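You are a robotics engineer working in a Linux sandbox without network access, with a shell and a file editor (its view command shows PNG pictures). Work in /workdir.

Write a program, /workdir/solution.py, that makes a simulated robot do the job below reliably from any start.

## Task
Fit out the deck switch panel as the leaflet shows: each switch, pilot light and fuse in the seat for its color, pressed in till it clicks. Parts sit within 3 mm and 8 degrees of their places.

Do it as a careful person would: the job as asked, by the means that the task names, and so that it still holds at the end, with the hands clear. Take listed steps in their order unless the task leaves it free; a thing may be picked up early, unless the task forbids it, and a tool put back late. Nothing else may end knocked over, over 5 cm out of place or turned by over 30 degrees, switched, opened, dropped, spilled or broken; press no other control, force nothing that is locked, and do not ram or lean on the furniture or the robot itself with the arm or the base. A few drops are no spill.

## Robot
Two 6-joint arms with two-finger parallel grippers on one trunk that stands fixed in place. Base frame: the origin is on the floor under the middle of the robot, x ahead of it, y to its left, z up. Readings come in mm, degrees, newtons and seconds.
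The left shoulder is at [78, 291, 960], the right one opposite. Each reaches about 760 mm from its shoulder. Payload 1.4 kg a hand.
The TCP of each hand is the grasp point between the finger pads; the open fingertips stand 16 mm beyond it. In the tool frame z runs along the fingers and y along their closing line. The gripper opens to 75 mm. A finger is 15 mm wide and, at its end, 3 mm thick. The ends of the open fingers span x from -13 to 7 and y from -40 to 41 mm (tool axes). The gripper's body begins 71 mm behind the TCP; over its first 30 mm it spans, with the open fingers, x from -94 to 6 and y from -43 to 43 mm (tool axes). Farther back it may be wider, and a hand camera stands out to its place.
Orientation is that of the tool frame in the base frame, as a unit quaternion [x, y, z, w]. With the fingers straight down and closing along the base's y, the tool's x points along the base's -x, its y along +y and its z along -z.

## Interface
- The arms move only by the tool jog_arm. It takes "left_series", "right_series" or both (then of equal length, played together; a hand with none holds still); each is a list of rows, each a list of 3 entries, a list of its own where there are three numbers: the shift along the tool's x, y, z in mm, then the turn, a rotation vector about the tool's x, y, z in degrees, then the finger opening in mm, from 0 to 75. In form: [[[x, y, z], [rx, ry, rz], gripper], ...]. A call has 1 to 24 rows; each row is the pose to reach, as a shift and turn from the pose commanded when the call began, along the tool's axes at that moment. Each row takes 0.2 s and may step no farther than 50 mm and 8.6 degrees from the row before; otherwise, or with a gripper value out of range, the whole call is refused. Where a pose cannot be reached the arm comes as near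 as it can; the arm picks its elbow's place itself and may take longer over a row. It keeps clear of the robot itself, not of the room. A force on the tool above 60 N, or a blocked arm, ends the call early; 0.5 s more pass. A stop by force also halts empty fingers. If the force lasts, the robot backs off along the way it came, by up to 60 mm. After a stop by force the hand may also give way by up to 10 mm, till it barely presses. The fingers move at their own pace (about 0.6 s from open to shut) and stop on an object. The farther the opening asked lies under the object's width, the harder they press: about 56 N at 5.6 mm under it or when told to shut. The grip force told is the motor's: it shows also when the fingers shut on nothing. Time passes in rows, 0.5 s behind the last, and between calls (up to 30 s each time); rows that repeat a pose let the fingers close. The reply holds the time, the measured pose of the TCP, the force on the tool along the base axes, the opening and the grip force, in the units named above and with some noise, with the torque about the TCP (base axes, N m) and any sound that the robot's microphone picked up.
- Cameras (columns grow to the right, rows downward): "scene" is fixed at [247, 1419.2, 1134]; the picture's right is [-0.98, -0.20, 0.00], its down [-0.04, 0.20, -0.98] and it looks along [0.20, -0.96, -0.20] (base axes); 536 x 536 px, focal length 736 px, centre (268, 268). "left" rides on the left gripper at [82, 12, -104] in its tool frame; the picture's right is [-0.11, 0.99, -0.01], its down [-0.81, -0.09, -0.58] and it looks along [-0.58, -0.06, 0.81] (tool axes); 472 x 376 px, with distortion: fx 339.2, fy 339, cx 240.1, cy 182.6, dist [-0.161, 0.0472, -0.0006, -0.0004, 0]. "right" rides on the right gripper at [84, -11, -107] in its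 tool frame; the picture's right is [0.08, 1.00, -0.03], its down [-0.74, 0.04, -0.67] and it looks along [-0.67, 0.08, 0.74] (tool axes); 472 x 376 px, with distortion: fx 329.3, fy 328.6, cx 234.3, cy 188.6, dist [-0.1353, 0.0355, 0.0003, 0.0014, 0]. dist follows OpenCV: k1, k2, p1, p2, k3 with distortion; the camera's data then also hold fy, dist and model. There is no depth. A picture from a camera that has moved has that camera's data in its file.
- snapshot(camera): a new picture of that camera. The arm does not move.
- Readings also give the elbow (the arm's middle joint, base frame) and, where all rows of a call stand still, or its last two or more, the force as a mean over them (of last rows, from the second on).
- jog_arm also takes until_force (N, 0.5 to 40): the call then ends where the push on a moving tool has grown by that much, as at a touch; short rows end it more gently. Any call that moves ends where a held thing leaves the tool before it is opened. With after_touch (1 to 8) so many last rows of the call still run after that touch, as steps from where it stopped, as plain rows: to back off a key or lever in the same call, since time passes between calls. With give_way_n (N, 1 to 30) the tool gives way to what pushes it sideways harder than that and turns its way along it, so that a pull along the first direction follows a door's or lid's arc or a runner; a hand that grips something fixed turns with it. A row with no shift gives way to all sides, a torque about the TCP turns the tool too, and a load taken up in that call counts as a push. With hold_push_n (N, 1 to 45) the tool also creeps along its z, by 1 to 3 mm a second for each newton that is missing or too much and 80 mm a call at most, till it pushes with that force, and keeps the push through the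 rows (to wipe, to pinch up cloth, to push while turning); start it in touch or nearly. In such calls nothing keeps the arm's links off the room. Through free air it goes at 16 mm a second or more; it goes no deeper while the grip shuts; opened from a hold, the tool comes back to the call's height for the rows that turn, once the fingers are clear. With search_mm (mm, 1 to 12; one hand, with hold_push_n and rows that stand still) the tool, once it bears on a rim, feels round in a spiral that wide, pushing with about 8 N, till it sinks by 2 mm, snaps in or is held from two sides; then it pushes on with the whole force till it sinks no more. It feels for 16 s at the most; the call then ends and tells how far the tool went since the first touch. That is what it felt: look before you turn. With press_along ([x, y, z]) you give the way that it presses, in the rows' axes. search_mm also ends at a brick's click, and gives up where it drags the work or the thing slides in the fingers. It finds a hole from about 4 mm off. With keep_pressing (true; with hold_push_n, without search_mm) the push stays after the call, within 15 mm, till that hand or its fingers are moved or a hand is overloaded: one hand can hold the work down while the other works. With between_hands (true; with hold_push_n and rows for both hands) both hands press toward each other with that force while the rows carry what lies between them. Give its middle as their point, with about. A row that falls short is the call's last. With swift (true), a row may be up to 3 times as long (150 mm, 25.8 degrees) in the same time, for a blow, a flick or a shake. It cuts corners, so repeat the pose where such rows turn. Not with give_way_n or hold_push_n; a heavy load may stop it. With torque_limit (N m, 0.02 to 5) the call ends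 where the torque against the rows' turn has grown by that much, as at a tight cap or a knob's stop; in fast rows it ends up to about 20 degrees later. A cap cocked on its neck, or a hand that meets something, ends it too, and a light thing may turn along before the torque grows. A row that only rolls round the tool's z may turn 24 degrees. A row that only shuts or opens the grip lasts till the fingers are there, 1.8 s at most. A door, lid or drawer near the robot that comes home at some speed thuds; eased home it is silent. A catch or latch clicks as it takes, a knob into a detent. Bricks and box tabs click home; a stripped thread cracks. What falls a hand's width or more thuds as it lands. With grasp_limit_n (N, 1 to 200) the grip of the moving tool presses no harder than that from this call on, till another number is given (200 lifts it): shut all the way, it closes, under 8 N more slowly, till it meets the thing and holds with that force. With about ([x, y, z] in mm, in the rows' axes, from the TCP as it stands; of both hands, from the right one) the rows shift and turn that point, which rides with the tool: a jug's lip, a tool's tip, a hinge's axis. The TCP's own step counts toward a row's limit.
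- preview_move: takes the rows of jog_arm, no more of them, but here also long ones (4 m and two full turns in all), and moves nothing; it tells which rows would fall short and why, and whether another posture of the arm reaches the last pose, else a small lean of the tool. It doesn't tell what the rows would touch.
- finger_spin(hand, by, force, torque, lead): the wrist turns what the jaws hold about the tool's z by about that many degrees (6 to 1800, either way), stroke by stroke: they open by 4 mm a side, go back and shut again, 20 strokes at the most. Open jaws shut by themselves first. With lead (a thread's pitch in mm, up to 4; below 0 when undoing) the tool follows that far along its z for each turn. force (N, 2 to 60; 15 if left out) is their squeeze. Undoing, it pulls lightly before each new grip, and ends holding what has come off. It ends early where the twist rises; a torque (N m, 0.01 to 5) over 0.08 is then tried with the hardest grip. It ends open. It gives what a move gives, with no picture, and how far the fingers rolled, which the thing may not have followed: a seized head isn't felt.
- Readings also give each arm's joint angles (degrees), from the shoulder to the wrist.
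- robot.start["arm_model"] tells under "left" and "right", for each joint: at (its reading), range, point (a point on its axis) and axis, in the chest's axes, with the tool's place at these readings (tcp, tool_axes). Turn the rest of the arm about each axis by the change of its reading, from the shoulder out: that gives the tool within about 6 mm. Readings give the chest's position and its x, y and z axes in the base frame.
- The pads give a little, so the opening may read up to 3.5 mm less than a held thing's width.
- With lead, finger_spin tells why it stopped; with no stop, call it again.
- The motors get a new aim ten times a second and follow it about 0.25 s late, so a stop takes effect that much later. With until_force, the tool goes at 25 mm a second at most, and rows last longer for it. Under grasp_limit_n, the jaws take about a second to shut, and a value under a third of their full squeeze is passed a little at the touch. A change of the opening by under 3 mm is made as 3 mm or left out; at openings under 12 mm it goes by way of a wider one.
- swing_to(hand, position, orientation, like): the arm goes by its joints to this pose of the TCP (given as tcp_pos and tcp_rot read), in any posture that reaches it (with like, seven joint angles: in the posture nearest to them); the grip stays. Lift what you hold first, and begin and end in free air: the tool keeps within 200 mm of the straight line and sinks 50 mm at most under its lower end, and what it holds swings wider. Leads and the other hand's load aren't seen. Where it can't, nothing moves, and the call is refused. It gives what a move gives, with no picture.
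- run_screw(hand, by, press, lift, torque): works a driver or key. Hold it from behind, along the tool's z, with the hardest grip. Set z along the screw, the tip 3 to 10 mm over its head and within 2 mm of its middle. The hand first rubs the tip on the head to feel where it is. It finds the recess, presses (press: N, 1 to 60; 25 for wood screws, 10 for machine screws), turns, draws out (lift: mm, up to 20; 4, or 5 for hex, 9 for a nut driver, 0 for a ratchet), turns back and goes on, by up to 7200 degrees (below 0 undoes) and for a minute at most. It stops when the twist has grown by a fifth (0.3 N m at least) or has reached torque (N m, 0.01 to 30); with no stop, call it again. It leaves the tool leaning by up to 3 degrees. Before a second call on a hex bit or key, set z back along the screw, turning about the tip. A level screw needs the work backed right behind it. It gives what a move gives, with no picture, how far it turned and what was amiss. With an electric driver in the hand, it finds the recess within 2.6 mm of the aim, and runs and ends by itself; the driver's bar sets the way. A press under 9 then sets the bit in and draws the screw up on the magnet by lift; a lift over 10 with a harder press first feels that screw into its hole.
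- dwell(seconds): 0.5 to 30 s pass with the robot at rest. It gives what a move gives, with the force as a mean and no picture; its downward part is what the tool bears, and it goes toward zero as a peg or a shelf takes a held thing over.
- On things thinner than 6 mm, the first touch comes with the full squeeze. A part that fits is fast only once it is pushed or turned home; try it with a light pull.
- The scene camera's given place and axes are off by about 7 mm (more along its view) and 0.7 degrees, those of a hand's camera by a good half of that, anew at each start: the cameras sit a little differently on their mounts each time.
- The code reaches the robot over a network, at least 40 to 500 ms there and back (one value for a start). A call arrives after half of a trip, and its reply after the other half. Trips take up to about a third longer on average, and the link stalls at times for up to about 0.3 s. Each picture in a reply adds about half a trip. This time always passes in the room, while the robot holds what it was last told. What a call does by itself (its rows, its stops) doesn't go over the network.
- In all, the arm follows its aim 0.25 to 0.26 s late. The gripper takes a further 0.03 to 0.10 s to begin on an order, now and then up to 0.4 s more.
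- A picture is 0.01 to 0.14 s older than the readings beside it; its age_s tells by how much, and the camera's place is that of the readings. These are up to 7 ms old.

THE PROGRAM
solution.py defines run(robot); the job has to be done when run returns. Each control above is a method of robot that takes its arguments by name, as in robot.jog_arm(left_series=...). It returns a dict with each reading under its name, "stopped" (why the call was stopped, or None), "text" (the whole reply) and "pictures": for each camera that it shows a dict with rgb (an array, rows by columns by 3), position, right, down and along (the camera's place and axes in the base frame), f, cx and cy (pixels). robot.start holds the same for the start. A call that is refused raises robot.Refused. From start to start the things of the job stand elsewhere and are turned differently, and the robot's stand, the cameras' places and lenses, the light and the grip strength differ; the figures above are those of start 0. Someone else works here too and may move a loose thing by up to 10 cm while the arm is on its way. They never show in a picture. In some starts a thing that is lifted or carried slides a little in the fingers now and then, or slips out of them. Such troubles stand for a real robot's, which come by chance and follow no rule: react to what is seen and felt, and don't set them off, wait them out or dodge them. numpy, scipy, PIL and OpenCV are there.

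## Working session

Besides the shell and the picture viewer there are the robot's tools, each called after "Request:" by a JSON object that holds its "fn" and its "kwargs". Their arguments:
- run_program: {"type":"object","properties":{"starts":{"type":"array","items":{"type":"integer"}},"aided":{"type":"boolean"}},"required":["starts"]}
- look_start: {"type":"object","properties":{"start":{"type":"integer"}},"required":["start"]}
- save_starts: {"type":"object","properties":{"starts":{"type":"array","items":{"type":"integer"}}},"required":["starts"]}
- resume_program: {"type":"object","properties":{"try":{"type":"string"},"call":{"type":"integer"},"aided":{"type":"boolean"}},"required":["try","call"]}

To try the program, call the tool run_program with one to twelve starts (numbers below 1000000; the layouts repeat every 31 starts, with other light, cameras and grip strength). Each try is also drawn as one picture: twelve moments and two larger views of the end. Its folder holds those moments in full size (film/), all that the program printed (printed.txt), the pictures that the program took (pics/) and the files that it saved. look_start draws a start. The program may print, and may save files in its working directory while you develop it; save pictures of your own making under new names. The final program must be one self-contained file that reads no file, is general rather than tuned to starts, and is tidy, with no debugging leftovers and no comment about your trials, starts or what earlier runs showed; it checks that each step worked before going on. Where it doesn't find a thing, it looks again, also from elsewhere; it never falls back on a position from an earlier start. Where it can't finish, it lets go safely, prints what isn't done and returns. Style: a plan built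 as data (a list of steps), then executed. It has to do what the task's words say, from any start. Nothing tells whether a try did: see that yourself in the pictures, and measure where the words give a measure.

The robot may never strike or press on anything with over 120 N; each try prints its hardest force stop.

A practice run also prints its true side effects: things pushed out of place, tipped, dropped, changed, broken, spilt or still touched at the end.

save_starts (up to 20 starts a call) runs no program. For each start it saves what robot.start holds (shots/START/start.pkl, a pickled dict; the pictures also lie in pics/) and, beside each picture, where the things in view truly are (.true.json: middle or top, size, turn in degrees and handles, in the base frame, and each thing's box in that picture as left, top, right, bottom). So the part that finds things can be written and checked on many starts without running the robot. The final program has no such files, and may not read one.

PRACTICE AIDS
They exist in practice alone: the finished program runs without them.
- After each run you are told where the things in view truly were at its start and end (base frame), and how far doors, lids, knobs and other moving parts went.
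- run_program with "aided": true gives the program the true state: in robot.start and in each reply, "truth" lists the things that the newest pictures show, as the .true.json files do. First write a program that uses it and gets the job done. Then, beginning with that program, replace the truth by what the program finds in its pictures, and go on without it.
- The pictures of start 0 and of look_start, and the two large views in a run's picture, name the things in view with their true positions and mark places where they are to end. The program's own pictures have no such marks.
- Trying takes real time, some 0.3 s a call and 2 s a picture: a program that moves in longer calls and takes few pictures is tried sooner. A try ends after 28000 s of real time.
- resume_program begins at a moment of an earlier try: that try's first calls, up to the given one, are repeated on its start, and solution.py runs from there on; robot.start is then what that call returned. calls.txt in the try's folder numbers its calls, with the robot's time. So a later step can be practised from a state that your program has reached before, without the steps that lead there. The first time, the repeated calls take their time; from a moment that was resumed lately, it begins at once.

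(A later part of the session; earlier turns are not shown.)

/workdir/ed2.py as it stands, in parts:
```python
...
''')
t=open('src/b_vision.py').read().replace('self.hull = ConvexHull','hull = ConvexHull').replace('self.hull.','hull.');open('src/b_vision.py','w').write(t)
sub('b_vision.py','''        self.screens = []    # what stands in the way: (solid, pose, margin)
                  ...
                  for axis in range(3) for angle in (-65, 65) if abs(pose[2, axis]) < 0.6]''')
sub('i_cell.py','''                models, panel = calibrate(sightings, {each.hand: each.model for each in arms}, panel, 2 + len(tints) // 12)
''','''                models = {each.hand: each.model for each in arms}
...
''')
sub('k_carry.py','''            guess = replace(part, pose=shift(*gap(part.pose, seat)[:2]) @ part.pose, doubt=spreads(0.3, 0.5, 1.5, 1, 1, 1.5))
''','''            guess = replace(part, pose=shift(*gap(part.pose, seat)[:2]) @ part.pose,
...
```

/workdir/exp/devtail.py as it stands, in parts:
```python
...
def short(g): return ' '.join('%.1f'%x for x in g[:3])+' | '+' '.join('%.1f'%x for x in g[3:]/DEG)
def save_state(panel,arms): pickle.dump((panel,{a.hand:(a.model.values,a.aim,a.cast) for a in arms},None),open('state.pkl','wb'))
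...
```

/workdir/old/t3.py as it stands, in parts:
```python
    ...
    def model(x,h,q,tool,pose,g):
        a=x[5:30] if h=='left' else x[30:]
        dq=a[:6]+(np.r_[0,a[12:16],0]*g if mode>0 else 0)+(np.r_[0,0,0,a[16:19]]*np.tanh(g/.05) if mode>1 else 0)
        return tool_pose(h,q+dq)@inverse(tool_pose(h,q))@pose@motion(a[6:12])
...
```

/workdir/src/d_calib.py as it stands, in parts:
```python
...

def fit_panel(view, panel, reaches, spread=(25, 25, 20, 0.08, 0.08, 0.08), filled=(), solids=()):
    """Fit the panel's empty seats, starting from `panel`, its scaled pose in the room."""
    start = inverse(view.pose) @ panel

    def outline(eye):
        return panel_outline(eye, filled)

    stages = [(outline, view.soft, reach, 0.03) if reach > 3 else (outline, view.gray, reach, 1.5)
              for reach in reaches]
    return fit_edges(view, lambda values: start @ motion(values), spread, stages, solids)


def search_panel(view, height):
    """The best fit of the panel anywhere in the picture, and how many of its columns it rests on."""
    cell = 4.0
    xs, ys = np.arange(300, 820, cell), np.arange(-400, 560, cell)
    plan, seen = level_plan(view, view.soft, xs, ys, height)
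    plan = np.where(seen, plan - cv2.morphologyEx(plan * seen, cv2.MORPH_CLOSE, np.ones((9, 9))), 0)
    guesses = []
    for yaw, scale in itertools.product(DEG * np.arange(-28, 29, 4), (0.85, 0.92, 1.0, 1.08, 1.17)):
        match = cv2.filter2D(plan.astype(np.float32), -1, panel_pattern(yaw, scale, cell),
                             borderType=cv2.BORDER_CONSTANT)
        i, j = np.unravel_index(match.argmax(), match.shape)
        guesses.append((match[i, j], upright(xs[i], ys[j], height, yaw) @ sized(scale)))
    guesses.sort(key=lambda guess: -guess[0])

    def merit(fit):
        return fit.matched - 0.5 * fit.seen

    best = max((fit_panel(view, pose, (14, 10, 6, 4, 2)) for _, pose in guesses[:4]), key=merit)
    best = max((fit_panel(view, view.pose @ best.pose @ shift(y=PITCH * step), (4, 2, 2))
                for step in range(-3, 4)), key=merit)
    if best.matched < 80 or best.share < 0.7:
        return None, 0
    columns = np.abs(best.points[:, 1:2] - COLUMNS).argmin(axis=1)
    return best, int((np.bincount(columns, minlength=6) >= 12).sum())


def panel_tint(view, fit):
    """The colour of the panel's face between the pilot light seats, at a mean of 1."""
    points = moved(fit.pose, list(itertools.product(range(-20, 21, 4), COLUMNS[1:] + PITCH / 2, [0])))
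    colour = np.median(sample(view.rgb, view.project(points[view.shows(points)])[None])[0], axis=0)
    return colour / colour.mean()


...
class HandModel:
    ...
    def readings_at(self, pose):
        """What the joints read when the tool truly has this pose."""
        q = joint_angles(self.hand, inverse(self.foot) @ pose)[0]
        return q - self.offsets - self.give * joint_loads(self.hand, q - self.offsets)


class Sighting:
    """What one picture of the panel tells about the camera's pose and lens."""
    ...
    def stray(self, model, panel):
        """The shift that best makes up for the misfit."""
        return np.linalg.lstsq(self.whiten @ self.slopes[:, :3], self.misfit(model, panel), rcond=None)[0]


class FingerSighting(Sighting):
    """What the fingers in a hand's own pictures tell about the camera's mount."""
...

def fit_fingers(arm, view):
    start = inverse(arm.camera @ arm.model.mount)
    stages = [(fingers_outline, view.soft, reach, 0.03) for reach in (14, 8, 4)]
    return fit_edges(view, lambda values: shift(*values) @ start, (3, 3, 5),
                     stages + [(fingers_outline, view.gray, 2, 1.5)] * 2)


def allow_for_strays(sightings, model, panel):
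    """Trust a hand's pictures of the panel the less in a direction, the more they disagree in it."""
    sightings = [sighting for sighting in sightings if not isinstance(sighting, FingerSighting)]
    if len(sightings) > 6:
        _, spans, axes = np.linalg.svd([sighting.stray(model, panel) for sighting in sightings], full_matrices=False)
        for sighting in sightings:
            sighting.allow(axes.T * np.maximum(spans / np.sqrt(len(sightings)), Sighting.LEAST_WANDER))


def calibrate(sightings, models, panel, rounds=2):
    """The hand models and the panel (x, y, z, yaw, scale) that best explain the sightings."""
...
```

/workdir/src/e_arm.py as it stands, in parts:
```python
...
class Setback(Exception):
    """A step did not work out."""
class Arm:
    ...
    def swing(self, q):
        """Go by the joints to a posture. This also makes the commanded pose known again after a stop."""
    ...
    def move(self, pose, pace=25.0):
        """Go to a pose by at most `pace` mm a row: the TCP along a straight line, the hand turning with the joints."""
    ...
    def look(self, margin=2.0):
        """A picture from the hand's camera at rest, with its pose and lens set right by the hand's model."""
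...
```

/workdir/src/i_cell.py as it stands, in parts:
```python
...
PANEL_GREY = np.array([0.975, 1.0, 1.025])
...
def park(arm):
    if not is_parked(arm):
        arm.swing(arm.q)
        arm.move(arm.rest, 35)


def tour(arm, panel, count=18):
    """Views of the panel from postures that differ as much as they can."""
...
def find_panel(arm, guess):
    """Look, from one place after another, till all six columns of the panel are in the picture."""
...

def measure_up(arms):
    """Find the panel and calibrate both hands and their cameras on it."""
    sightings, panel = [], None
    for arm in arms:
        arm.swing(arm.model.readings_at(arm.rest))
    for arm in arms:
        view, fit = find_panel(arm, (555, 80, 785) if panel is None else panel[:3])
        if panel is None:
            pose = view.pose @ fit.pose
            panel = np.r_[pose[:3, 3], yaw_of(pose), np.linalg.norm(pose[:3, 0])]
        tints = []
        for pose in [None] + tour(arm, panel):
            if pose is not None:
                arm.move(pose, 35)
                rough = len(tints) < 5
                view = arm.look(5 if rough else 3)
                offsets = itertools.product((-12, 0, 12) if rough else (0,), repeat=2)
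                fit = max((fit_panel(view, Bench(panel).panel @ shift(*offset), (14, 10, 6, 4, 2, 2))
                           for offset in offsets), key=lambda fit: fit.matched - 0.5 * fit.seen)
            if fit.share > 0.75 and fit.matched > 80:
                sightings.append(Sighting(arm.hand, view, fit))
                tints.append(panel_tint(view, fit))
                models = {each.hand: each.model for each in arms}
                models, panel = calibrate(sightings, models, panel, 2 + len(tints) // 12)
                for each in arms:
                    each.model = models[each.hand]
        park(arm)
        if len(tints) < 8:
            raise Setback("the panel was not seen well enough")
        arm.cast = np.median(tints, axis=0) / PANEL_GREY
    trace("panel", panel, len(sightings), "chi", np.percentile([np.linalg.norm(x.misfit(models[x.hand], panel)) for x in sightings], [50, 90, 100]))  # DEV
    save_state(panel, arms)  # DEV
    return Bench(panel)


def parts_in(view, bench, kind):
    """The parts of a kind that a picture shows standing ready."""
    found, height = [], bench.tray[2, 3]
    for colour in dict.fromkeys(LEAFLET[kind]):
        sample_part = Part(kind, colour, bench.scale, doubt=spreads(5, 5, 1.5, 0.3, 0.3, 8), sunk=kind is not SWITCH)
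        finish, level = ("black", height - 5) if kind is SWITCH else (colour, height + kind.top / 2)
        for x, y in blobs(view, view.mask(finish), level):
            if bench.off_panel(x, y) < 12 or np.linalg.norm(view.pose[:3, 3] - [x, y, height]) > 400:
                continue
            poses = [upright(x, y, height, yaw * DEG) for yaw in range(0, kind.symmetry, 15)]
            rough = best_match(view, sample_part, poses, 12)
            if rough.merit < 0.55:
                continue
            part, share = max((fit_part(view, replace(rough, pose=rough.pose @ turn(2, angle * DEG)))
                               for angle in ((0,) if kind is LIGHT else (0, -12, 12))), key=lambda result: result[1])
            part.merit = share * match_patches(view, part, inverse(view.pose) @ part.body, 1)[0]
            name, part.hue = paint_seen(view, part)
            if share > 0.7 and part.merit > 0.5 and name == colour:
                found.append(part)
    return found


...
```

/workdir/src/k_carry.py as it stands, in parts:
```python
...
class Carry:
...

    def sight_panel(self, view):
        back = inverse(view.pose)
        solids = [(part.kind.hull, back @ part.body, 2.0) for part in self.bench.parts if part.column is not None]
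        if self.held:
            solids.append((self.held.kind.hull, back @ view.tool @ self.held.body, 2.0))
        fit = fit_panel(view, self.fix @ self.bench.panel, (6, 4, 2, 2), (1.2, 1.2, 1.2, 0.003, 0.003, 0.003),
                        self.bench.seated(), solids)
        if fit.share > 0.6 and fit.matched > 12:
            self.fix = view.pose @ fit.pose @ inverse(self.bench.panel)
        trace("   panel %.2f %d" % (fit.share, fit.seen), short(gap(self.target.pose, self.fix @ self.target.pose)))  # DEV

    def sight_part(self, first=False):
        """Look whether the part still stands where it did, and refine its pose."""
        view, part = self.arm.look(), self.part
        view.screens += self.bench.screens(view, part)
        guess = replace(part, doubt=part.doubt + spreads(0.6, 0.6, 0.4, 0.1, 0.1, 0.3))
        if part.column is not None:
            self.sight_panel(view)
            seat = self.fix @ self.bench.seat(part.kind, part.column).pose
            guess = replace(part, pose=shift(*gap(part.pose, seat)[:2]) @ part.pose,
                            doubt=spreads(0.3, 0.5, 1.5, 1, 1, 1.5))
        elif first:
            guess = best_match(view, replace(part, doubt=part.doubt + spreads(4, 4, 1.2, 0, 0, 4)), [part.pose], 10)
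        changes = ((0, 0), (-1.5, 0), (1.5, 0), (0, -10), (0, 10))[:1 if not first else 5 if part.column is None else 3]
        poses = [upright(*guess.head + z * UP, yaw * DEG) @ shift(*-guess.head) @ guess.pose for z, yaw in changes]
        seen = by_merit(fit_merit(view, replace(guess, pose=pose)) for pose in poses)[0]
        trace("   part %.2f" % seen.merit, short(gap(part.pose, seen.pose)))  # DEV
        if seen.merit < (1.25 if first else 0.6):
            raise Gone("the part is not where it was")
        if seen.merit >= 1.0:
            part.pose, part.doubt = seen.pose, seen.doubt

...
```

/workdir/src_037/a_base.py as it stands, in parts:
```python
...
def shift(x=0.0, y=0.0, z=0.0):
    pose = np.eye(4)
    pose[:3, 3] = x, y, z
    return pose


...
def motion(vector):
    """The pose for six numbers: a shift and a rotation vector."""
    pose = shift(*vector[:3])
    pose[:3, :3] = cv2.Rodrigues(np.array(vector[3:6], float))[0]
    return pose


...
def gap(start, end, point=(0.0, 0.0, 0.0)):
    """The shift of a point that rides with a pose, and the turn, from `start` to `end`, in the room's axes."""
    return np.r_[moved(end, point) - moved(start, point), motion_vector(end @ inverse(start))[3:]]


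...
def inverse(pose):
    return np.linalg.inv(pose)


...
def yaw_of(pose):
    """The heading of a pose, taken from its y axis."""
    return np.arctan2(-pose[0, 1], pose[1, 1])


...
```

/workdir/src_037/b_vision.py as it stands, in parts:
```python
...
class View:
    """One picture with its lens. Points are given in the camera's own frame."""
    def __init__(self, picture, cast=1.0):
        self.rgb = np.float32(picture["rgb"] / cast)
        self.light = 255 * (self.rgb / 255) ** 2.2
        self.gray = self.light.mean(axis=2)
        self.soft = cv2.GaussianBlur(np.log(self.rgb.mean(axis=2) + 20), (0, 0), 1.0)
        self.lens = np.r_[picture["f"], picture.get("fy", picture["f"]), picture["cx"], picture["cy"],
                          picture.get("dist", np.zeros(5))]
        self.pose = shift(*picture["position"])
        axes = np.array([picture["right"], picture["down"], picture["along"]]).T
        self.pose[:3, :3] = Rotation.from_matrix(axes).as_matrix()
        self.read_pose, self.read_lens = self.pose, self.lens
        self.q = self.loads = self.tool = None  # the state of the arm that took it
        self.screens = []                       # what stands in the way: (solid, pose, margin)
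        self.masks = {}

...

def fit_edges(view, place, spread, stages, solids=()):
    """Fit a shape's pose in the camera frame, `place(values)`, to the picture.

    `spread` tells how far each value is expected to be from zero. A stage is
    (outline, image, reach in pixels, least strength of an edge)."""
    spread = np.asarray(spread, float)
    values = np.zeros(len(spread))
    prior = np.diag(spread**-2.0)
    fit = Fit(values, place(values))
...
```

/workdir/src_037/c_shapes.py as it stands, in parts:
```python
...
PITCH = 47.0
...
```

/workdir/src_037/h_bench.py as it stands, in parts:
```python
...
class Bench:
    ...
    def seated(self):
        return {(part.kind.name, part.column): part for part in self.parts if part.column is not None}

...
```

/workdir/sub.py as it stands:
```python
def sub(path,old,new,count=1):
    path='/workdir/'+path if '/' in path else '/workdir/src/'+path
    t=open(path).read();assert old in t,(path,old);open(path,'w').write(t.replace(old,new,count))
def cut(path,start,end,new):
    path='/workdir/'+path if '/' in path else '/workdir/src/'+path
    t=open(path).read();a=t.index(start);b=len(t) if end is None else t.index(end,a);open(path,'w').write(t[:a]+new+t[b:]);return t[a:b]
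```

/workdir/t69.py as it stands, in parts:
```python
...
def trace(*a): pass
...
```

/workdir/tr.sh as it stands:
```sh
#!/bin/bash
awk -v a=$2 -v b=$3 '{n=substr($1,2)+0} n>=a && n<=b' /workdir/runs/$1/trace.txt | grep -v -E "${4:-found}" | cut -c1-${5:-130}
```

```bash
cd /workdir && cat > ed3.py <<'E'
from sub import *
sub('b_vision.py','''        self.rgb = np.float32(picture["rgb"] / cast)
''','''        self.picture, self.rgb = picture, np.float32(picture["rgb"] / cast)
''')
cut('d_calib.py','def fit_fingers(','def allow_for_strays','''def fit_fingers(arm, views):
    """What a hand's pictures have in common, and the fit of its fingers to that."""
    view = View(dict(views[-1].picture, rgb=np.median([each.rgb for each in views], axis=0)))
    view.lens = view.read_lens + arm.model.lens
    start = inverse(arm.camera @ arm.model.mount)
    return view, fit_edges(view, lambda values: shift(*values) @ start, (3, 3, 5),
                           dark_stages(view, fingers_outline, (14, 8, 4, 2, 2)))


''')
sub('d_calib.py','''    stages = [(outline, view.soft, reach, 0.03) if reach > 3 else (outline, view.gray, reach, 1.5)
              for reach in reaches]
    return fit_edges(view, lambda values: start @ motion(values), spread, stages, solids)
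''','''    return fit_edges(view, lambda values: start @ motion(values), spread, dark_stages(view, outline, reaches), solids)
''')
sub('d_calib.py','''def fit_panel(''','''def dark_stages(view, outline, reaches):
    """The stages of a fit to the outline of something dark."""
    return [(outline, view.soft, reach, 0.03) if reach > 3 else (outline, view.gray, reach, 1.5) for reach in reaches]


def fit_panel(''')
sub('d_calib.py','''    def merit(fit):
        return fit.matched - 0.5 * fit.seen

    best = max((fit_panel(view, pose, (14, 10, 6, 4, 2)) for _, pose in guesses[:4]), key=merit)
    best = max((fit_panel(view, view.pose @ best.pose @ shift(y=PITCH * step), (4, 2, 2))
                for step in range(-3, 4)), key=merit)
''','''    best = best_fit(fit_panel(view, pose, (14, 10, 6, 4, 2)) for _, pose in guesses[:4])
    best = best_fit(fit_panel(view, view.pose @ best.pose @ shift(y=PITCH * step), (4, 2, 2)) for step in range(-3, 4))
''')
sub('d_calib.py','''    guesses.sort(key=lambda guess: -guess[0])

''','''    guesses.sort(key=lambda guess: -guess[0])
''')
sub('b_vision.py','''def fit_edges(''','''def best_fit(fits):
    return max(fits, key=lambda fit: fit.matched - 0.5 * fit.seen)


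def fit_edges(''')
cut('i_cell.py','def measure_up(','def parts_in(','''def measure_up(arms):
    """Find the panel, and calibrate both hands and their cameras on it and on their own fingers."""
    sightings, panel = [], None

    def learn(sighting, rounds):
        sightings.append(sighting)
        models, better_panel = calibrate(sightings, {each.hand: each.model for each in arms}, panel, rounds)
        for each in arms:
            each.model = models[each.hand]
        return better_panel

    for arm in arms:
        arm.swing(arm.model.readings_at(arm.rest))
    for arm in arms:
        view, fit = find_panel(arm, (555, 80, 785) if panel is None else panel[:3])
        if panel is None:
            pose = view.pose @ fit.pose
            panel = np.r_[pose[:3, 3], yaw_of(pose), np.linalg.norm(pose[:3, 0])]
        views, tints = [], []
        for pose in [None] + tour(arm, panel):
            if pose is not None:
                arm.move(pose, 35)
                rough = len(views) < 5
                view = arm.look(5 if rough else 3)
                fit = best_fit(fit_panel(view, Bench(panel).panel @ shift(*offset), (14, 10, 6, 4, 2, 2))
                               for offset in itertools.product((-12, 0, 12) if rough else (0,), repeat=2))
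            if fit.share > 0.75 and fit.matched > 80:
                views.append(view)
                tints.append(panel_tint(view, fit))
                panel = learn(Sighting(arm, view, fit), 2 if len(views) < 7 else 3)
        park(arm)
        if len(views) < 8:
            raise Setback("the panel was not seen well enough")
        arm.cast = arm.cast * np.median(tints, axis=0) / PANEL_GREY
        view, fit = fit_fingers(arm, views)
        trace("fingers %.2f" % fit.share, fit.values, len(views))  # DEV
        if fit.share > 0.85:
            panel = learn(FingerSighting(arm, view, fit), 6)
    trace("panel", panel, len(sightings), "stray", [np.std([x.stray(a.model, panel) for x in sightings if x.hand == a.hand], axis=0) for a in arms])  # DEV
    save_state(panel, arms)  # DEV
    return Bench(panel)


''')
cut('k_carry.py','    def sight_panel(self, view):','    def sight_part(','''    def sight_panel(self, view):
        """Look where the panel's empty seats are. If they fit badly, try whether they fit well somewhat off."""
        back = inverse(view.pose)
        solids = [(part.kind.hull, back @ part.body, 2.0) for part in self.bench.parts if part.column is not None]
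        if self.held:
            solids.append((self.held.kind.hull, back @ view.tool @ self.held.body, 2.0))

        def fitted(offset, reaches, spread):
            return fit_panel(view, shift(*offset) @ self.fix @ self.bench.panel, reaches, [spread] * 3 + [0.003] * 3,
                             self.bench.seated(), solids)

        fit = fitted((0, 0), (6, 4, 2, 2), 1.2)
        if fit.share < 0.8:
            far = best_fit(fitted(offset, (10, 6, 4, 2, 2), 2.0) for offset in itertools.product(STRAYS, repeat=2))
            trace("   wide %.2f %.2f %d" % (fit.share, far.share, far.matched))  # DEV
            if far.share > max(0.8, fit.share + 0.15) and far.matched > 30:
                trace("!! WIDE")  # DEV
                fit = far
        if fit.share > 0.6 and fit.matched > 12:
            self.fix = view.pose @ fit.pose @ inverse(self.bench.panel)
        trace("   panel %.2f %d" % (fit.share, fit.seen), short(gap(self.target.pose, self.fix @ self.target.pose)))  # DEV

''')
sub('k_carry.py','''FEELS =''','''STRAYS = (-14, -7, 0, 7, 14)
FEELS =''')
E
python ed3.py; python build.py; cat evs.sh; grep -h "   panel " runs/03[257]_*/trace.txt | grep -v xxx | awk '{print int($3*10)}' | sort -n | uniq -c
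```

```text
2144 lines
#!/bin/bash
for r in runs/$1*; do echo "== ${r:14}: $(grep -E '!!' $r/trace.txt | grep -v 'SETBACK stopped' | sed -E 's/; the commanded.*//; s/ +!! / /; s/jog_arm stopped in row [0-9]+ //; s/: the force.*/60N/; s/jog_arm None.*\(row [0-9]+:([^;]*);.*/\1/; s/SETBACK //' | cut -c1-${2:-50} | head -${3:-12} | tr '\n' '|')"; done
     23 0
     18 1
    304 2
    243 3
    162 4
     41 5
      3 6
      1 7
     10 8
   1177 9
    846 10
```

Request:
{"fn": "run_program", "kwargs": {"starts": [150,181]}}

```text
start 150: the program ran to its end; ended at 1931 s after 904 calls; force stops 0; side effects: none; picture: runs/039_start150/film.png
truly, at the start (base frame, mm): rocker switch middle [651.0, 344.0, 764.0], turned -81.0 degrees; pilot light middle [443.0, -212.0, 766.0], turned -39.0 degrees; fuse middle [622.0, -303.0, 770.0], turned 112.0 degrees; rocker switch middle [631.0, 431.0, 764.0], turned 67.0 degrees; pilot light middle [500.0, -352.0, 766.0], turned -64.0 degrees; fuse middle [593.0, -233.0, 770.0], turned 112.0 degrees; rocker switch middle [423.0, 459.0, 764.0], turned 27.0 degrees; pilot light middle [420.0, -303.0, 766.0], turned 33.0 degrees; fuse middle [513.0, -183.0, 770.0], turned 112.0 degrees; rocker switch middle [461.0, 320.0, 764.0], turned -72.0 degrees; pilot light middle [391.0, -232.0, 766.0], turned -59.0 degrees; fuse middle [565.0, -162.0, 770.0], turned -65.0 degrees; rocker switch middle [387.0, 309.0, 764.0], turned -111.0 degrees; pilot light middle [471.0, -282.0, 766.0], turned -20.0 degrees; fuse middle [570.0, -324.0, 770.0], turned 112.0 degrees; rocker switch middle [586.0, 383.0, 764.0], turned -87.0 degrees
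truly, at the end (base frame, mm): rocker switch middle [527.0, 186.0, 791.0], turned -92.0 degrees; pilot light middle [574.0, 184.0, 793.0], turned 1.0 degrees; fuse middle [614.0, 182.0, 802.0], turned 88.0 degrees; rocker switch middle [525.0, 138.0, 791.0], turned 88.0 degrees; pilot light middle [566.0, -6.0, 793.0], turned -37.0 degrees; fuse middle [612.0, 135.0, 802.0], turned 88.0 degrees; rocker switch middle [519.0, -4.0, 791.0], turned 88.0 degrees; pilot light middle [570.0, 89.0, 793.0], turned 66.0 degrees; fuse middle [610.0, 87.0, 802.0], turned 88.0 degrees; rocker switch middle [521.0, 43.0, 791.0], turned -92.0 degrees; pilot light middle [568.0, 41.0, 793.0], turned -58.0 degrees; fuse middle [608.0, 39.0, 802.0], turned -92.0 degrees; rocker switch middle [523.0, 91.0, 791.0], turned -92.0 degrees; pilot light middle [572.0, 136.0, 793.0], turned 22.0 degrees; fuse middle [604.0, -56.0, 802.0], turned 88.0 degrees; rocker switch middle [517.0, -52.0, 791.0], turned -92.0 degrees
real 1736 s cpu 74

start 181: the program ran to its end; ended at 1736 s after 997 calls; force stops 0; side effects: none; picture: runs/039_start181/film.png
truly, at the start (base frame, mm): rocker switch middle [651.0, 344.0, 764.0], turned -81.0 degrees; pilot light middle [443.0, -212.0, 766.0], turned -39.0 degrees; fuse middle [622.0, -303.0, 770.0], turned 112.0 degrees; rocker switch middle [631.0, 431.0, 764.0], turned 67.0 degrees; pilot light middle [500.0, -352.0, 766.0], turned -64.0 degrees; fuse middle [593.0, -233.0, 770.0], turned 112.0 degrees; rocker switch middle [423.0, 459.0, 764.0], turned 27.0 degrees; pilot light middle [420.0, -303.0, 766.0], turned 33.0 degrees; fuse middle [513.0, -183.0, 770.0], turned 112.0 degrees; rocker switch middle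 [461.0, 320.0, 764.0], turned -72.0 degrees; pilot light middle [391.0, -232.0, 766.0], turned -59.0 degrees; fuse middle [565.0, -162.0, 770.0], turned -65.0 degrees; rocker switch middle [387.0, 309.0, 764.0], turned -111.0 degrees; pilot light middle [471.0, -282.0, 766.0], turned -20.0 degrees; fuse middle [570.0, -324.0, 770.0], turned 112.0 degrees; rocker switch middle [586.0, 383.0, 764.0], turned -87.0 degrees
truly, at the end (base frame, mm): rocker switch middle [527.0, 186.0, 791.0], turned -92.0 degrees; pilot light middle [574.0, 184.0, 793.0], turned 6.0 degrees; fuse middle [614.0, 182.0, 802.0], turned 88.0 degrees; pilot light middle [566.0, -6.0, 793.0], turned -48.0 degrees; fuse middle [612.0, 135.0, 802.0], turned 88.0 degrees; rocker switch middle [519.0, -4.0, 791.0], turned 88.0 degrees; pilot light middle [570.0, 89.0, 793.0], turned 87.0 degrees; fuse middle [610.0, 87.0, 802.0], turned 88.0 degrees; rocker switch middle [521.0, 43.0, 791.0], turned -92.0 degrees; pilot light middle [568.0, 41.0, 793.0], turned -47.0 degrees; fuse middle [608.0, 39.0, 802.0], turned -92.0 degrees; rocker switch middle [523.0, 91.0, 791.0], turned -92.0 degrees; pilot light middle [572.0, 136.0, 793.0], turned 23.0 degrees; fuse middle [604.0, -55.0, 802.0], turned 88.0 degrees; rocker switch middle [517.0, -52.0, 791.0], turned -92.0 degrees; pilot light middle [564.0, -54.0, 793.0], turned 29.0 degrees
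real 1693 s cpu 73
```

```bash
cd /workdir; ./evs.sh 039 60 30; for s in 150 181; do cat runs/039_start$s/printed.txt; grep -E "fingers| panel \[|found|wide" runs/039_start$s/trace.txt | cut -c1-260; done
```

```text
== 150: #151 WIDE|#226 WIDE|#303 WIDE|#381 WIDE|#417 WIDE|#452 WIDE|#531 WIDE|#569 WIDE|#608 WIDE|#646 WIDE|#683 WIDE|
== 181: #150 WIDE|#236 WIDE|#243 RIM|#323 WIDE|#325 WIDE|#405 WIDE|#439 WIDE|#475 WIDE|#557 WIDE|#572 the arm cannot press so hard in this posture|#628 WIDE|#666 WIDE|#707 WIDE|#745 WIDE|#763 RIM|
real 1736 s cpu 74
#50 fingers 1.00 [ 0.2 -0.8  0.3] 19
#95 fingers 0.98 [ 0.8 -0.8  0.9] 18
#95 panel [568.2  62.9 788.3  -0.    1. ] 39 stray [array([0.3, 0.3, 0.3]), array([4.1, 0.3, 0.9])]
#112   found switch 6 [('black', None, 631.0, 429.0, 0.93), ('black', None, 651.0, 342.0, 0.9), ('red', -1, 586.0, 381.0, 0.88), ('red', -1, 461.0, 317.0, 0.85), ('white', None, 423.0, 457.0, 0.82), ('white', None, 386.0, 307.0, 0.79)] missing []
#131   found fuse 12 [('yellow', 45, 545.0, -255.0, 0.95), ('red', 10, 597.0, -231.0, 0.91), ('yellow', 46, 573.0, -326.0, 0.91), ('orange', 25, 508.0, -185.0, 0.91), ('blue', 226, 626.0, -303.0, 0.86), ('green', 97, 565.0, -162.0, 0.78)] missing []
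#131   found light 12 [('red', 9, 446.0, -375.0, 0.97), ('red', 9, 385.0, -234.0, 0.95), ('yellow', 50, 497.0, -355.0, 0.94), ('yellow', 49, 473.0, -280.0, 0.92), ('green', 130, 414.0, -305.0, 0.9), ('green', 128, 442.0, -212.0, 0.85)] missing []
#151    wide 0.36 0.97 227
#226    wide 0.37 0.97 226
#303    wide 0.36 0.98 215
#381    wide 0.32 0.97 178
#417    wide 0.35 0.97 139
#452    wide 0.21 0.99 93
#531    wide 0.35 1.00 107
#569    wide 0.40 0.98 135
#608    wide 0.44 0.99 168
#646    wide 0.41 0.99 189
#683    wide 0.47 0.99 168
real 1693 s cpu 73
#49 fingers 1.00 [-0.1 -0.4  0.4] 19
#92 fingers 0.99 [ 0.8 -1.8  0.8] 19
#92 panel [567.5  63.  789.1  -0.    1. ] 40 stray [array([0.3, 0.2, 0.3]), array([3.8, 0.3, 0.7])]
#109   found switch 6 [('black', None, 632.0, 429.0, 0.96), ('black', None, 651.0, 342.0, 0.95), ('red', 1, 459.0, 318.0, 0.91), ('red', 0, 587.0, 382.0, 0.89), ('white', None, 424.0, 458.0, 0.88), ('white', None, 386.0, 307.0, 0.85)] missing []
#128   found fuse 12 [('yellow', 47, 573.0, -324.0, 0.95), ('red', 12, 592.0, -235.0, 0.95), ('orange', 27, 509.0, -185.0, 0.94), ('yellow', 47, 540.0, -256.0, 0.91), ('blue', 231, 627.0, -303.0, 0.87), ('green', 102, 565.0, -165.0, 0.83)] missing []
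#128   found light 12 [('yellow', 48, 498.0, -355.0, 0.97), ('red', 6, 443.0, -376.0, 0.94), ('yellow', 49, 469.0, -283.0, 0.94), ('green', 124, 440.0, -211.0, 0.92), ('red', 6, 388.0, -232.0, 0.91), ('green', 131, 414.0, -305.0, 0.85)] missing []
#150    wide 0.54 0.96 146
#236    wide 0.61 0.96 157
#323    wide 0.64 0.97 154
#325    wide 0.61 1.00 173
#405    wide 0.69 0.94 107
#439    wide 0.67 0.99 81
#475    wide 0.61 1.00 56
#557    wide 0.54 1.00 84
#628    wide 0.56 1.00 105
#666    wide 0.56 1.00 107
#707    wide 0.43 1.00 117
#745    wide 0.54 1.00 103
```

View /workdir/runs/039_start181/film.png

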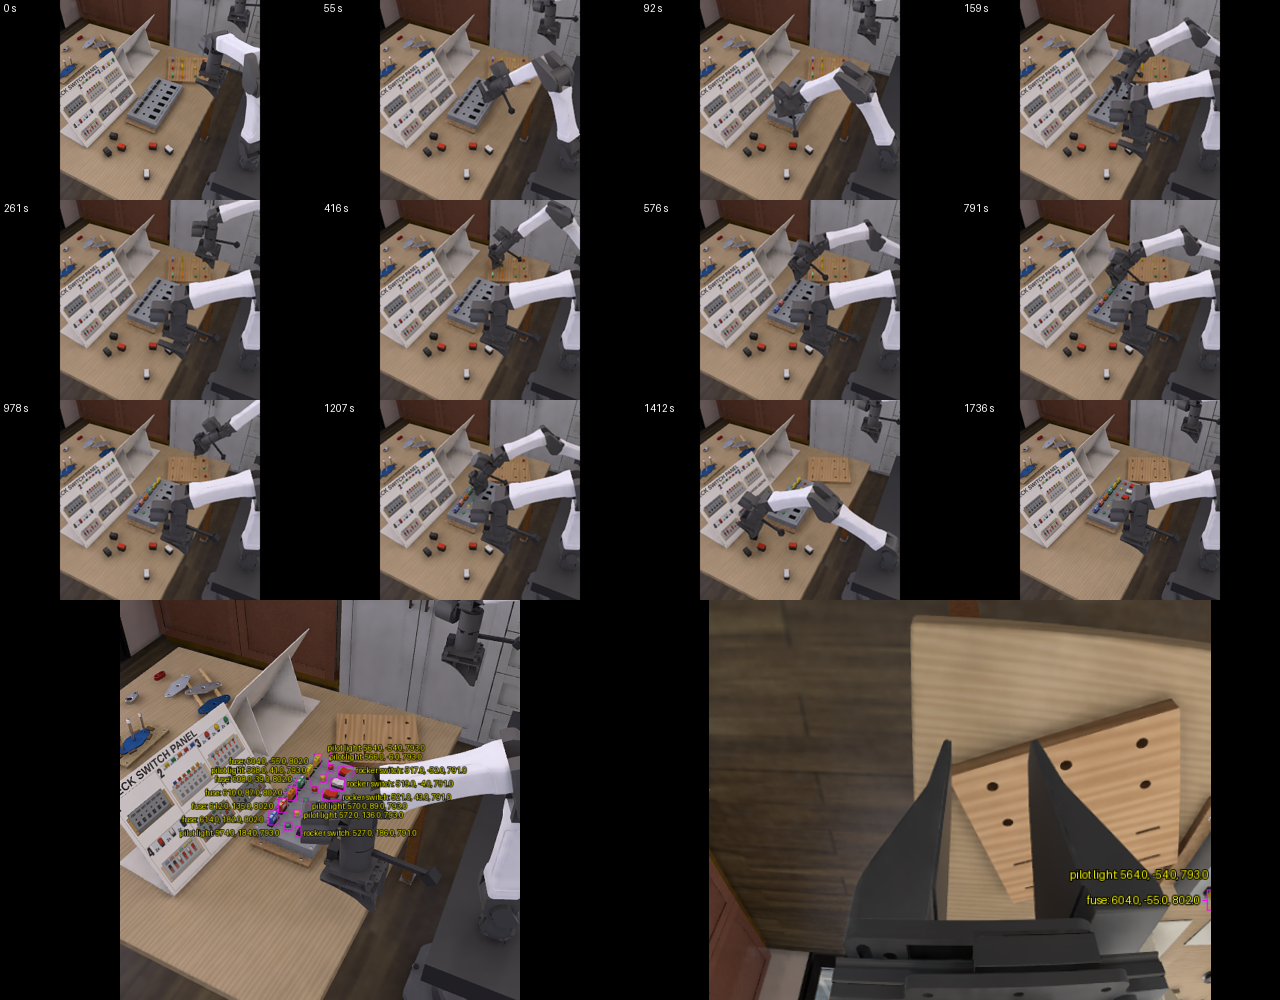

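```bash
cd /workdir && cp -r src src_039; ./tr.sh 039_start181 538 612 'xxxx' 170; echo; ./tr.sh 039_start181 236 256 'xxxx' 150
```

```text
#541    part 1.89 -1.5 -0.2 0.4 | -0.0 0.0 0.2
#543    part 1.77 2.5 0.3 -1.5 | -0.0 0.0 0.1
#545    part 1.75 0.8 0.2 -0.8 | -0.0 -0.0 -1.0
#548    part 1.75 -0.1 0.6 0.7 | -0.0 -0.0 0.1
#548   at part 2 -0.2 -0.2 -0.4 | 0.1 -0.4 -0.5
#549   shut 0.2 0.1 -0.3 | -0.0 -0.1 0.1 14.8
#552    held 1.63 w 14.8 -0.0 0.3 0.7 | 0.1 0.3 0.0
#557    held 1.72 w 14.8 -0.4 0.1 0.7 | -0.1 0.3 -0.0
#557    wide 0.54 1.00 84
#557 !! WIDE
#557    panel 1.00 84 10.7 0.6 2.0 | 0.1 -0.0 -0.1
#559    held 1.69 w 14.8 -0.4 0.1 0.6 | 0.0 0.3 0.0
#559    panel 0.99 105 13.9 -0.4 2.9 | 0.2 -0.1 -0.1
#562   hover 0 3 -0.0 0.1 17.8 | 0.4 -0.1 -0.3
#563    down 0.4 0.5 5.1 | 0.2 -0.2 -0.0 [-1.4 -1.2 -0.2]
#564    push 3 (0.0, 6) 0.1 0.5 -0.5 | 0.1 0.1 -0.1 [-2.1 -1.   1.3] False
#565    push 3 (0.0, 6) 0.1 0.5 -0.5 | 0.1 0.1 -0.1 [-1.5 -1.2  2.1] False
#566    stroke 16 (0.0, 30) 0.4 0.8 -0.7 | 0.0 0.0 0.1 [-0.4 -0.4  5.9] False
#567    stroke 22 (0.0, 41) -0.2 0.3 -1.2 | 0.2 -0.3 0.2 [-2.  -0.8  5.6] False
#568    stroke 28 (0.25, 43) 0.4 0.6 -1.3 | 0.1 -0.3 0.3 [-2.6 -1.6  5.2] False
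#569    push 0 (0.0, 0) 0.8 0.6 1.7 | 0.1 -0.4 0.2 [-3.  -1.8  0.8] False
#572 !! SETBACK the arm cannot press so hard in this posture
#572 yellow light 2 [570.7 134.2 795.9] [ 0.  0. 90.] l w15 lean24 seat2 c5
#579    panel 1.00 235 -0.2 -0.5 -0.4 | 0.0 -0.0 -0.1
#579    part 1.81 -0.2 -0.7 0.6 | 0.0 0.0 -0.0
#581    panel 1.00 185 -0.2 -0.0 -0.3 | 0.0 -0.0 -0.0
#581    part 1.84 -0.0 0.3 0.2 | -0.0 0.0 -0.0
#583    panel 1.00 170 -0.1 -0.1 -0.3 | 0.0 -0.0 -0.0
#583    part 1.70 0.1 0.1 -0.1 | 0.1 -0.0 -0.0
#594    panel 1.00 169 -0.3 -0.5 -0.1 | 0.1 0.0 -0.0
#594    part 1.76 -0.2 -0.5 0.1 | 0.0 -0.1 0.0
#594   at part 10 0.6 0.4 1.3 | 0.2 0.2 0.2
#595   shut -0.4 -0.3 0.9 | -0.1 0.1 0.0 14.0
#597    push 3 (0.0, 3) -0.8 0.4 0.2 | 0.1 0.1 0.3 [ 1.8 -0.7  3. ] False
#598    stroke 16 (0.0, 15) -0.4 0.7 0.1 | 0.1 -0.2 0.3 [ 0.8 -0.3  3.7] False
#599    stroke 22 (0.0, 21) -0.5 0.5 -0.4 | 0.1 0.1 0.2 [-4.1  1.4  3.4] False
#600    stroke 28 (0.0, 27) -0.3 0.2 -0.2 | 0.0 0.2 0.2 [-3.4  1.7  2.8] False
#601    stroke 33 (0.0, 31) -0.2 0.5 -0.1 | 0.1 0.2 0.3 [-3.4  1.2  3.5] False
#602    stroke 37 (0.0, 35) -0.4 0.5 -1.1 | 0.1 0.2 0.3 [-0.5 -0.4  6.2] True
#603    push 0 (0.0, 0) 0.0 0.4 -0.4 | 0.1 0.1 0.3 [-0.8 -0.2  1.4] True
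#606 green light 3 [ 414.4 -305.2  768.7] [-0. -0. 90.] r w15 lean40 seat3 c7
#612    part 1.78 3.6 1.2 0.0 | -0.0 0.0 -9.8

#236    held 1.88 w 28.6 0.6 0.1 -0.1 | 0.2 -1.0 0.1
#236    wide 0.61 0.96 157
#236 !! WIDE
#236    panel 0.96 163 13.2 0.4 2.1 | 0.3 -0.1 -0.1
#238    held 1.75 w 28.6 0.5 0.1 -0.0 | 0.2 -1.2 0.1
#238    panel 0.99 175 16.4 -0.2 2.9 | 0.4 -0.2 -0.1
#240   hover 0 2 -0.6 -0.3 16.4 | 0.2 -0.5 -0.1
#241    down 4.2 2.9 13.3 | 0.7 -1.3 -0.1 [-0.6 -0.5  0.1]
#242    push 3 (0.0, 5) 4.8 3.5 11.8 | 0.4 -0.8 0.1 [-0.4  0.2  5.1] False
#243    stroke 7 (0.0, 11) 5.3 3.8 11.8 | 0.2 -0.6 0.1 [-4.4 -2.8  4.4] False
#243 !! RIM
#246    held 1.86 w 28.6 0.5 0.1 0.1 | 0.2 -1.5 0.2
#246    panel 0.99 173 16.8 1.1 4.3 | 0.5 -0.4 -0.1
#253   hover -2 7 -2.1 0.4 17.4 | 0.1 -0.3 0.1
#254    down -1.2 0.1 4.9 | -0.0 -0.4 0.0 [-0.1  0.1  0.9]
#255    push 3 (0.0, 5) -1.9 0.2 -1.6 | -0.1 -0.0 -0.0 [3.  0.4 1.2] False
#256    push 3 (0.0, 5) -1.9 0.2 -1.6 | -0.1 -0.0 -0.0 [0.9 0.5 2.1] False
```

```bash
cd /workdir && ./tr.sh 037_start54321 730 750 'xxxx' 200; echo; ./tr.sh 037_start777777 828 845 'xxxx' 200; echo;  ./tr.sh 035_start128 690 704 'xxxx' 200
```

```text
#731   hover 0 3 -0.1 -0.1 17.2 | -0.2 0.3 0.2
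#732    down 2.8 2.1 9.5 | 0.6 -0.7 -0.2 [ 1.6  1.8 -0.2]
#733    push 3 (0.0, 4) 2.9 1.8 4.4 | 0.1 -0.0 -0.2 [-3.5 -1.9  2.9] False
#734    push 3 (0.0, 4) 3.0 1.8 4.4 | 0.1 0.0 -0.2 [-4.1 -2.4  4.3] False
#735    stroke 16 (0.0, 21) 2.4 1.8 3.9 | 0.1 0.2 -0.2 [-3.9 -1.6  5.1] False
#736    stroke 22 (0.0, 29) 2.1 2.3 3.8 | -0.2 0.4 -0.3 [-5.1 -3.4  3.9] False
#737    stroke 28 (0.0, 37) -1.2 0.1 -3.9 | -0.6 1.0 -0.1 [3.2 2.4 4.5] False
#738    stroke 33 (0.0, 44) -1.1 0.5 -4.3 | -0.5 0.9 -0.1 [ 2.1 -0.4  6.2] False
#739    stroke 37 (0.1, 42) -1.2 0.5 -4.9 | -0.8 1.5 -0.2 [-4.  -1.9  2. ] False
#740    stroke 41 (0.15, 43) -1.3 0.7 -4.4 | -0.1 0.5 -0.0 [1.2 0.3 5. ] False
#741    stroke 45 (0.2, 43) -1.4 0.4 -4.5 | -0.3 0.7 0.1 [-3.7 -2.3  2.4] False
#742 !! jog_arm stopped in row 9 (right hand): the arm was blocked (hand on something outside); the commanded pose is now the measured one []
#744    push 0 (0.0, 0) 0.0 1.5 3.0 | -0.1 0.5 0.0 [-2.2 -0.5 -0.3] False
#747 !! SETBACK stopped in row 9 (right hand): the arm was blocked (hand on something outside); the commanded pose is now the measured one
#747 yellow light 5 [570.6  37.6 779.4] [ 0.  0. 90.] l w15 lean32 seat5 c6

#828   hover 0 2 -0.2 -0.5 17.5 | 0.1 -0.1 -0.5
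#829    down 2.8 1.7 8.5 | 0.6 -0.9 0.2 [-2.1 -1.   0.4]
#830    push 3 (0.0, 3) 2.5 1.3 4.5 | 0.2 -0.2 0.1 [-2.8 -1.4  4.3] False
#831    push 3 (0.0, 3) 2.5 1.3 4.5 | 0.2 -0.2 0.1 [-1.8 -1.8  4.2] False
#832    stroke 16 (0.0, 17) 2.4 1.4 4.0 | 0.0 0.1 0.1 [-4.6 -2.1  5.1] False
#833    stroke 22 (0.0, 24) 2.5 1.3 3.9 | 0.0 0.1 0.0 [-3.8 -2.5  7.9] False
#834    stroke 28 (0.0, 31) 2.3 1.3 3.9 | 0.0 0.2 -0.0 [-4.3 -1.2  5.2] False
#835    stroke 33 (0.0, 36) 2.4 0.9 4.1 | 0.1 -0.2 -0.2 [-1.5 -0.5  6.6] False
#836    stroke 37 (0.0, 40) 2.2 0.9 3.9 | 0.1 -0.1 -0.3 [-0.8  0.6  6.5] False
#837    stroke 41 (0.05, 41) 2.1 0.9 3.6 | 0.2 -0.2 -0.3 [-2.  -1.7  6.7] False
#838 !! jog_arm stopped in row 9 (right hand): the arm was blocked; the commanded pose is now the measured one []
#840    push 0 (0.0, 0) 3.2 1.5 7.2 | 0.2 -0.4 -0.3 [-3.3 -1.2  0.8] False
#843 !! SETBACK stopped in row 9 (right hand): the arm was blocked; the commanded pose is now the measured one
#843 yellow light 5 [573.5 -30.4 795.9] [ 0.  0. 90.] r w15 lean32 seat5 c6

#690    push 3 (0.0, 4) 1.6 1.1 7.2 | 0.1 -0.1 0.0 [-2.1 -2.2  5.5] False
#691    push 3 (0.0, 4) 1.6 1.1 7.4 | 0.1 -0.1 0.0 [0.4 0.6 6.7] False
#692    stroke 16 (0.0, 23) 1.2 1.3 6.5 | 0.0 0.3 0.1 [-5.3 -3.5  4.2] False
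#693    stroke 22 (0.0, 32) 1.1 1.1 6.5 | 0.1 0.1 0.1 [-4.4 -2.2  4.2] False
#694    stroke 28 (0.0, 40) 1.2 1.3 6.7 | 0.2 -0.0 0.0 [-3.3 -4.2  5.1] False
#695    stroke 33 (0.1, 42) 1.1 1.2 6.6 | 0.2 0.0 0.1 [-3.7 -3.8  5.9] False
#696    stroke 37 (0.15, 44) 0.9 1.1 6.4 | 0.2 -0.0 0.1 [-3.7 -2.8  4.6] False
#697    stroke 41 (0.25, 41) 1.1 1.2 7.0 | 0.1 0.1 0.1 [-3.6 -3.5  2.7] False
#698 !! jog_arm stopped in row 10 (right hand): the arm was blocked; the commanded pose is now the measured one []
#700    push 0 (0.0, 0) 1.2 1.3 8.3 | 0.2 -0.1 0.0 [-3.4 -2.4 -0.7] False
#703 !! SETBACK stopped in row 10 (right hand): the arm was blocked; the commanded pose is now the measured one
#703 green light 3 [582.5  63.  802.4] [ 0.  0. 90.] l w16 lean28 seat3 c5
```

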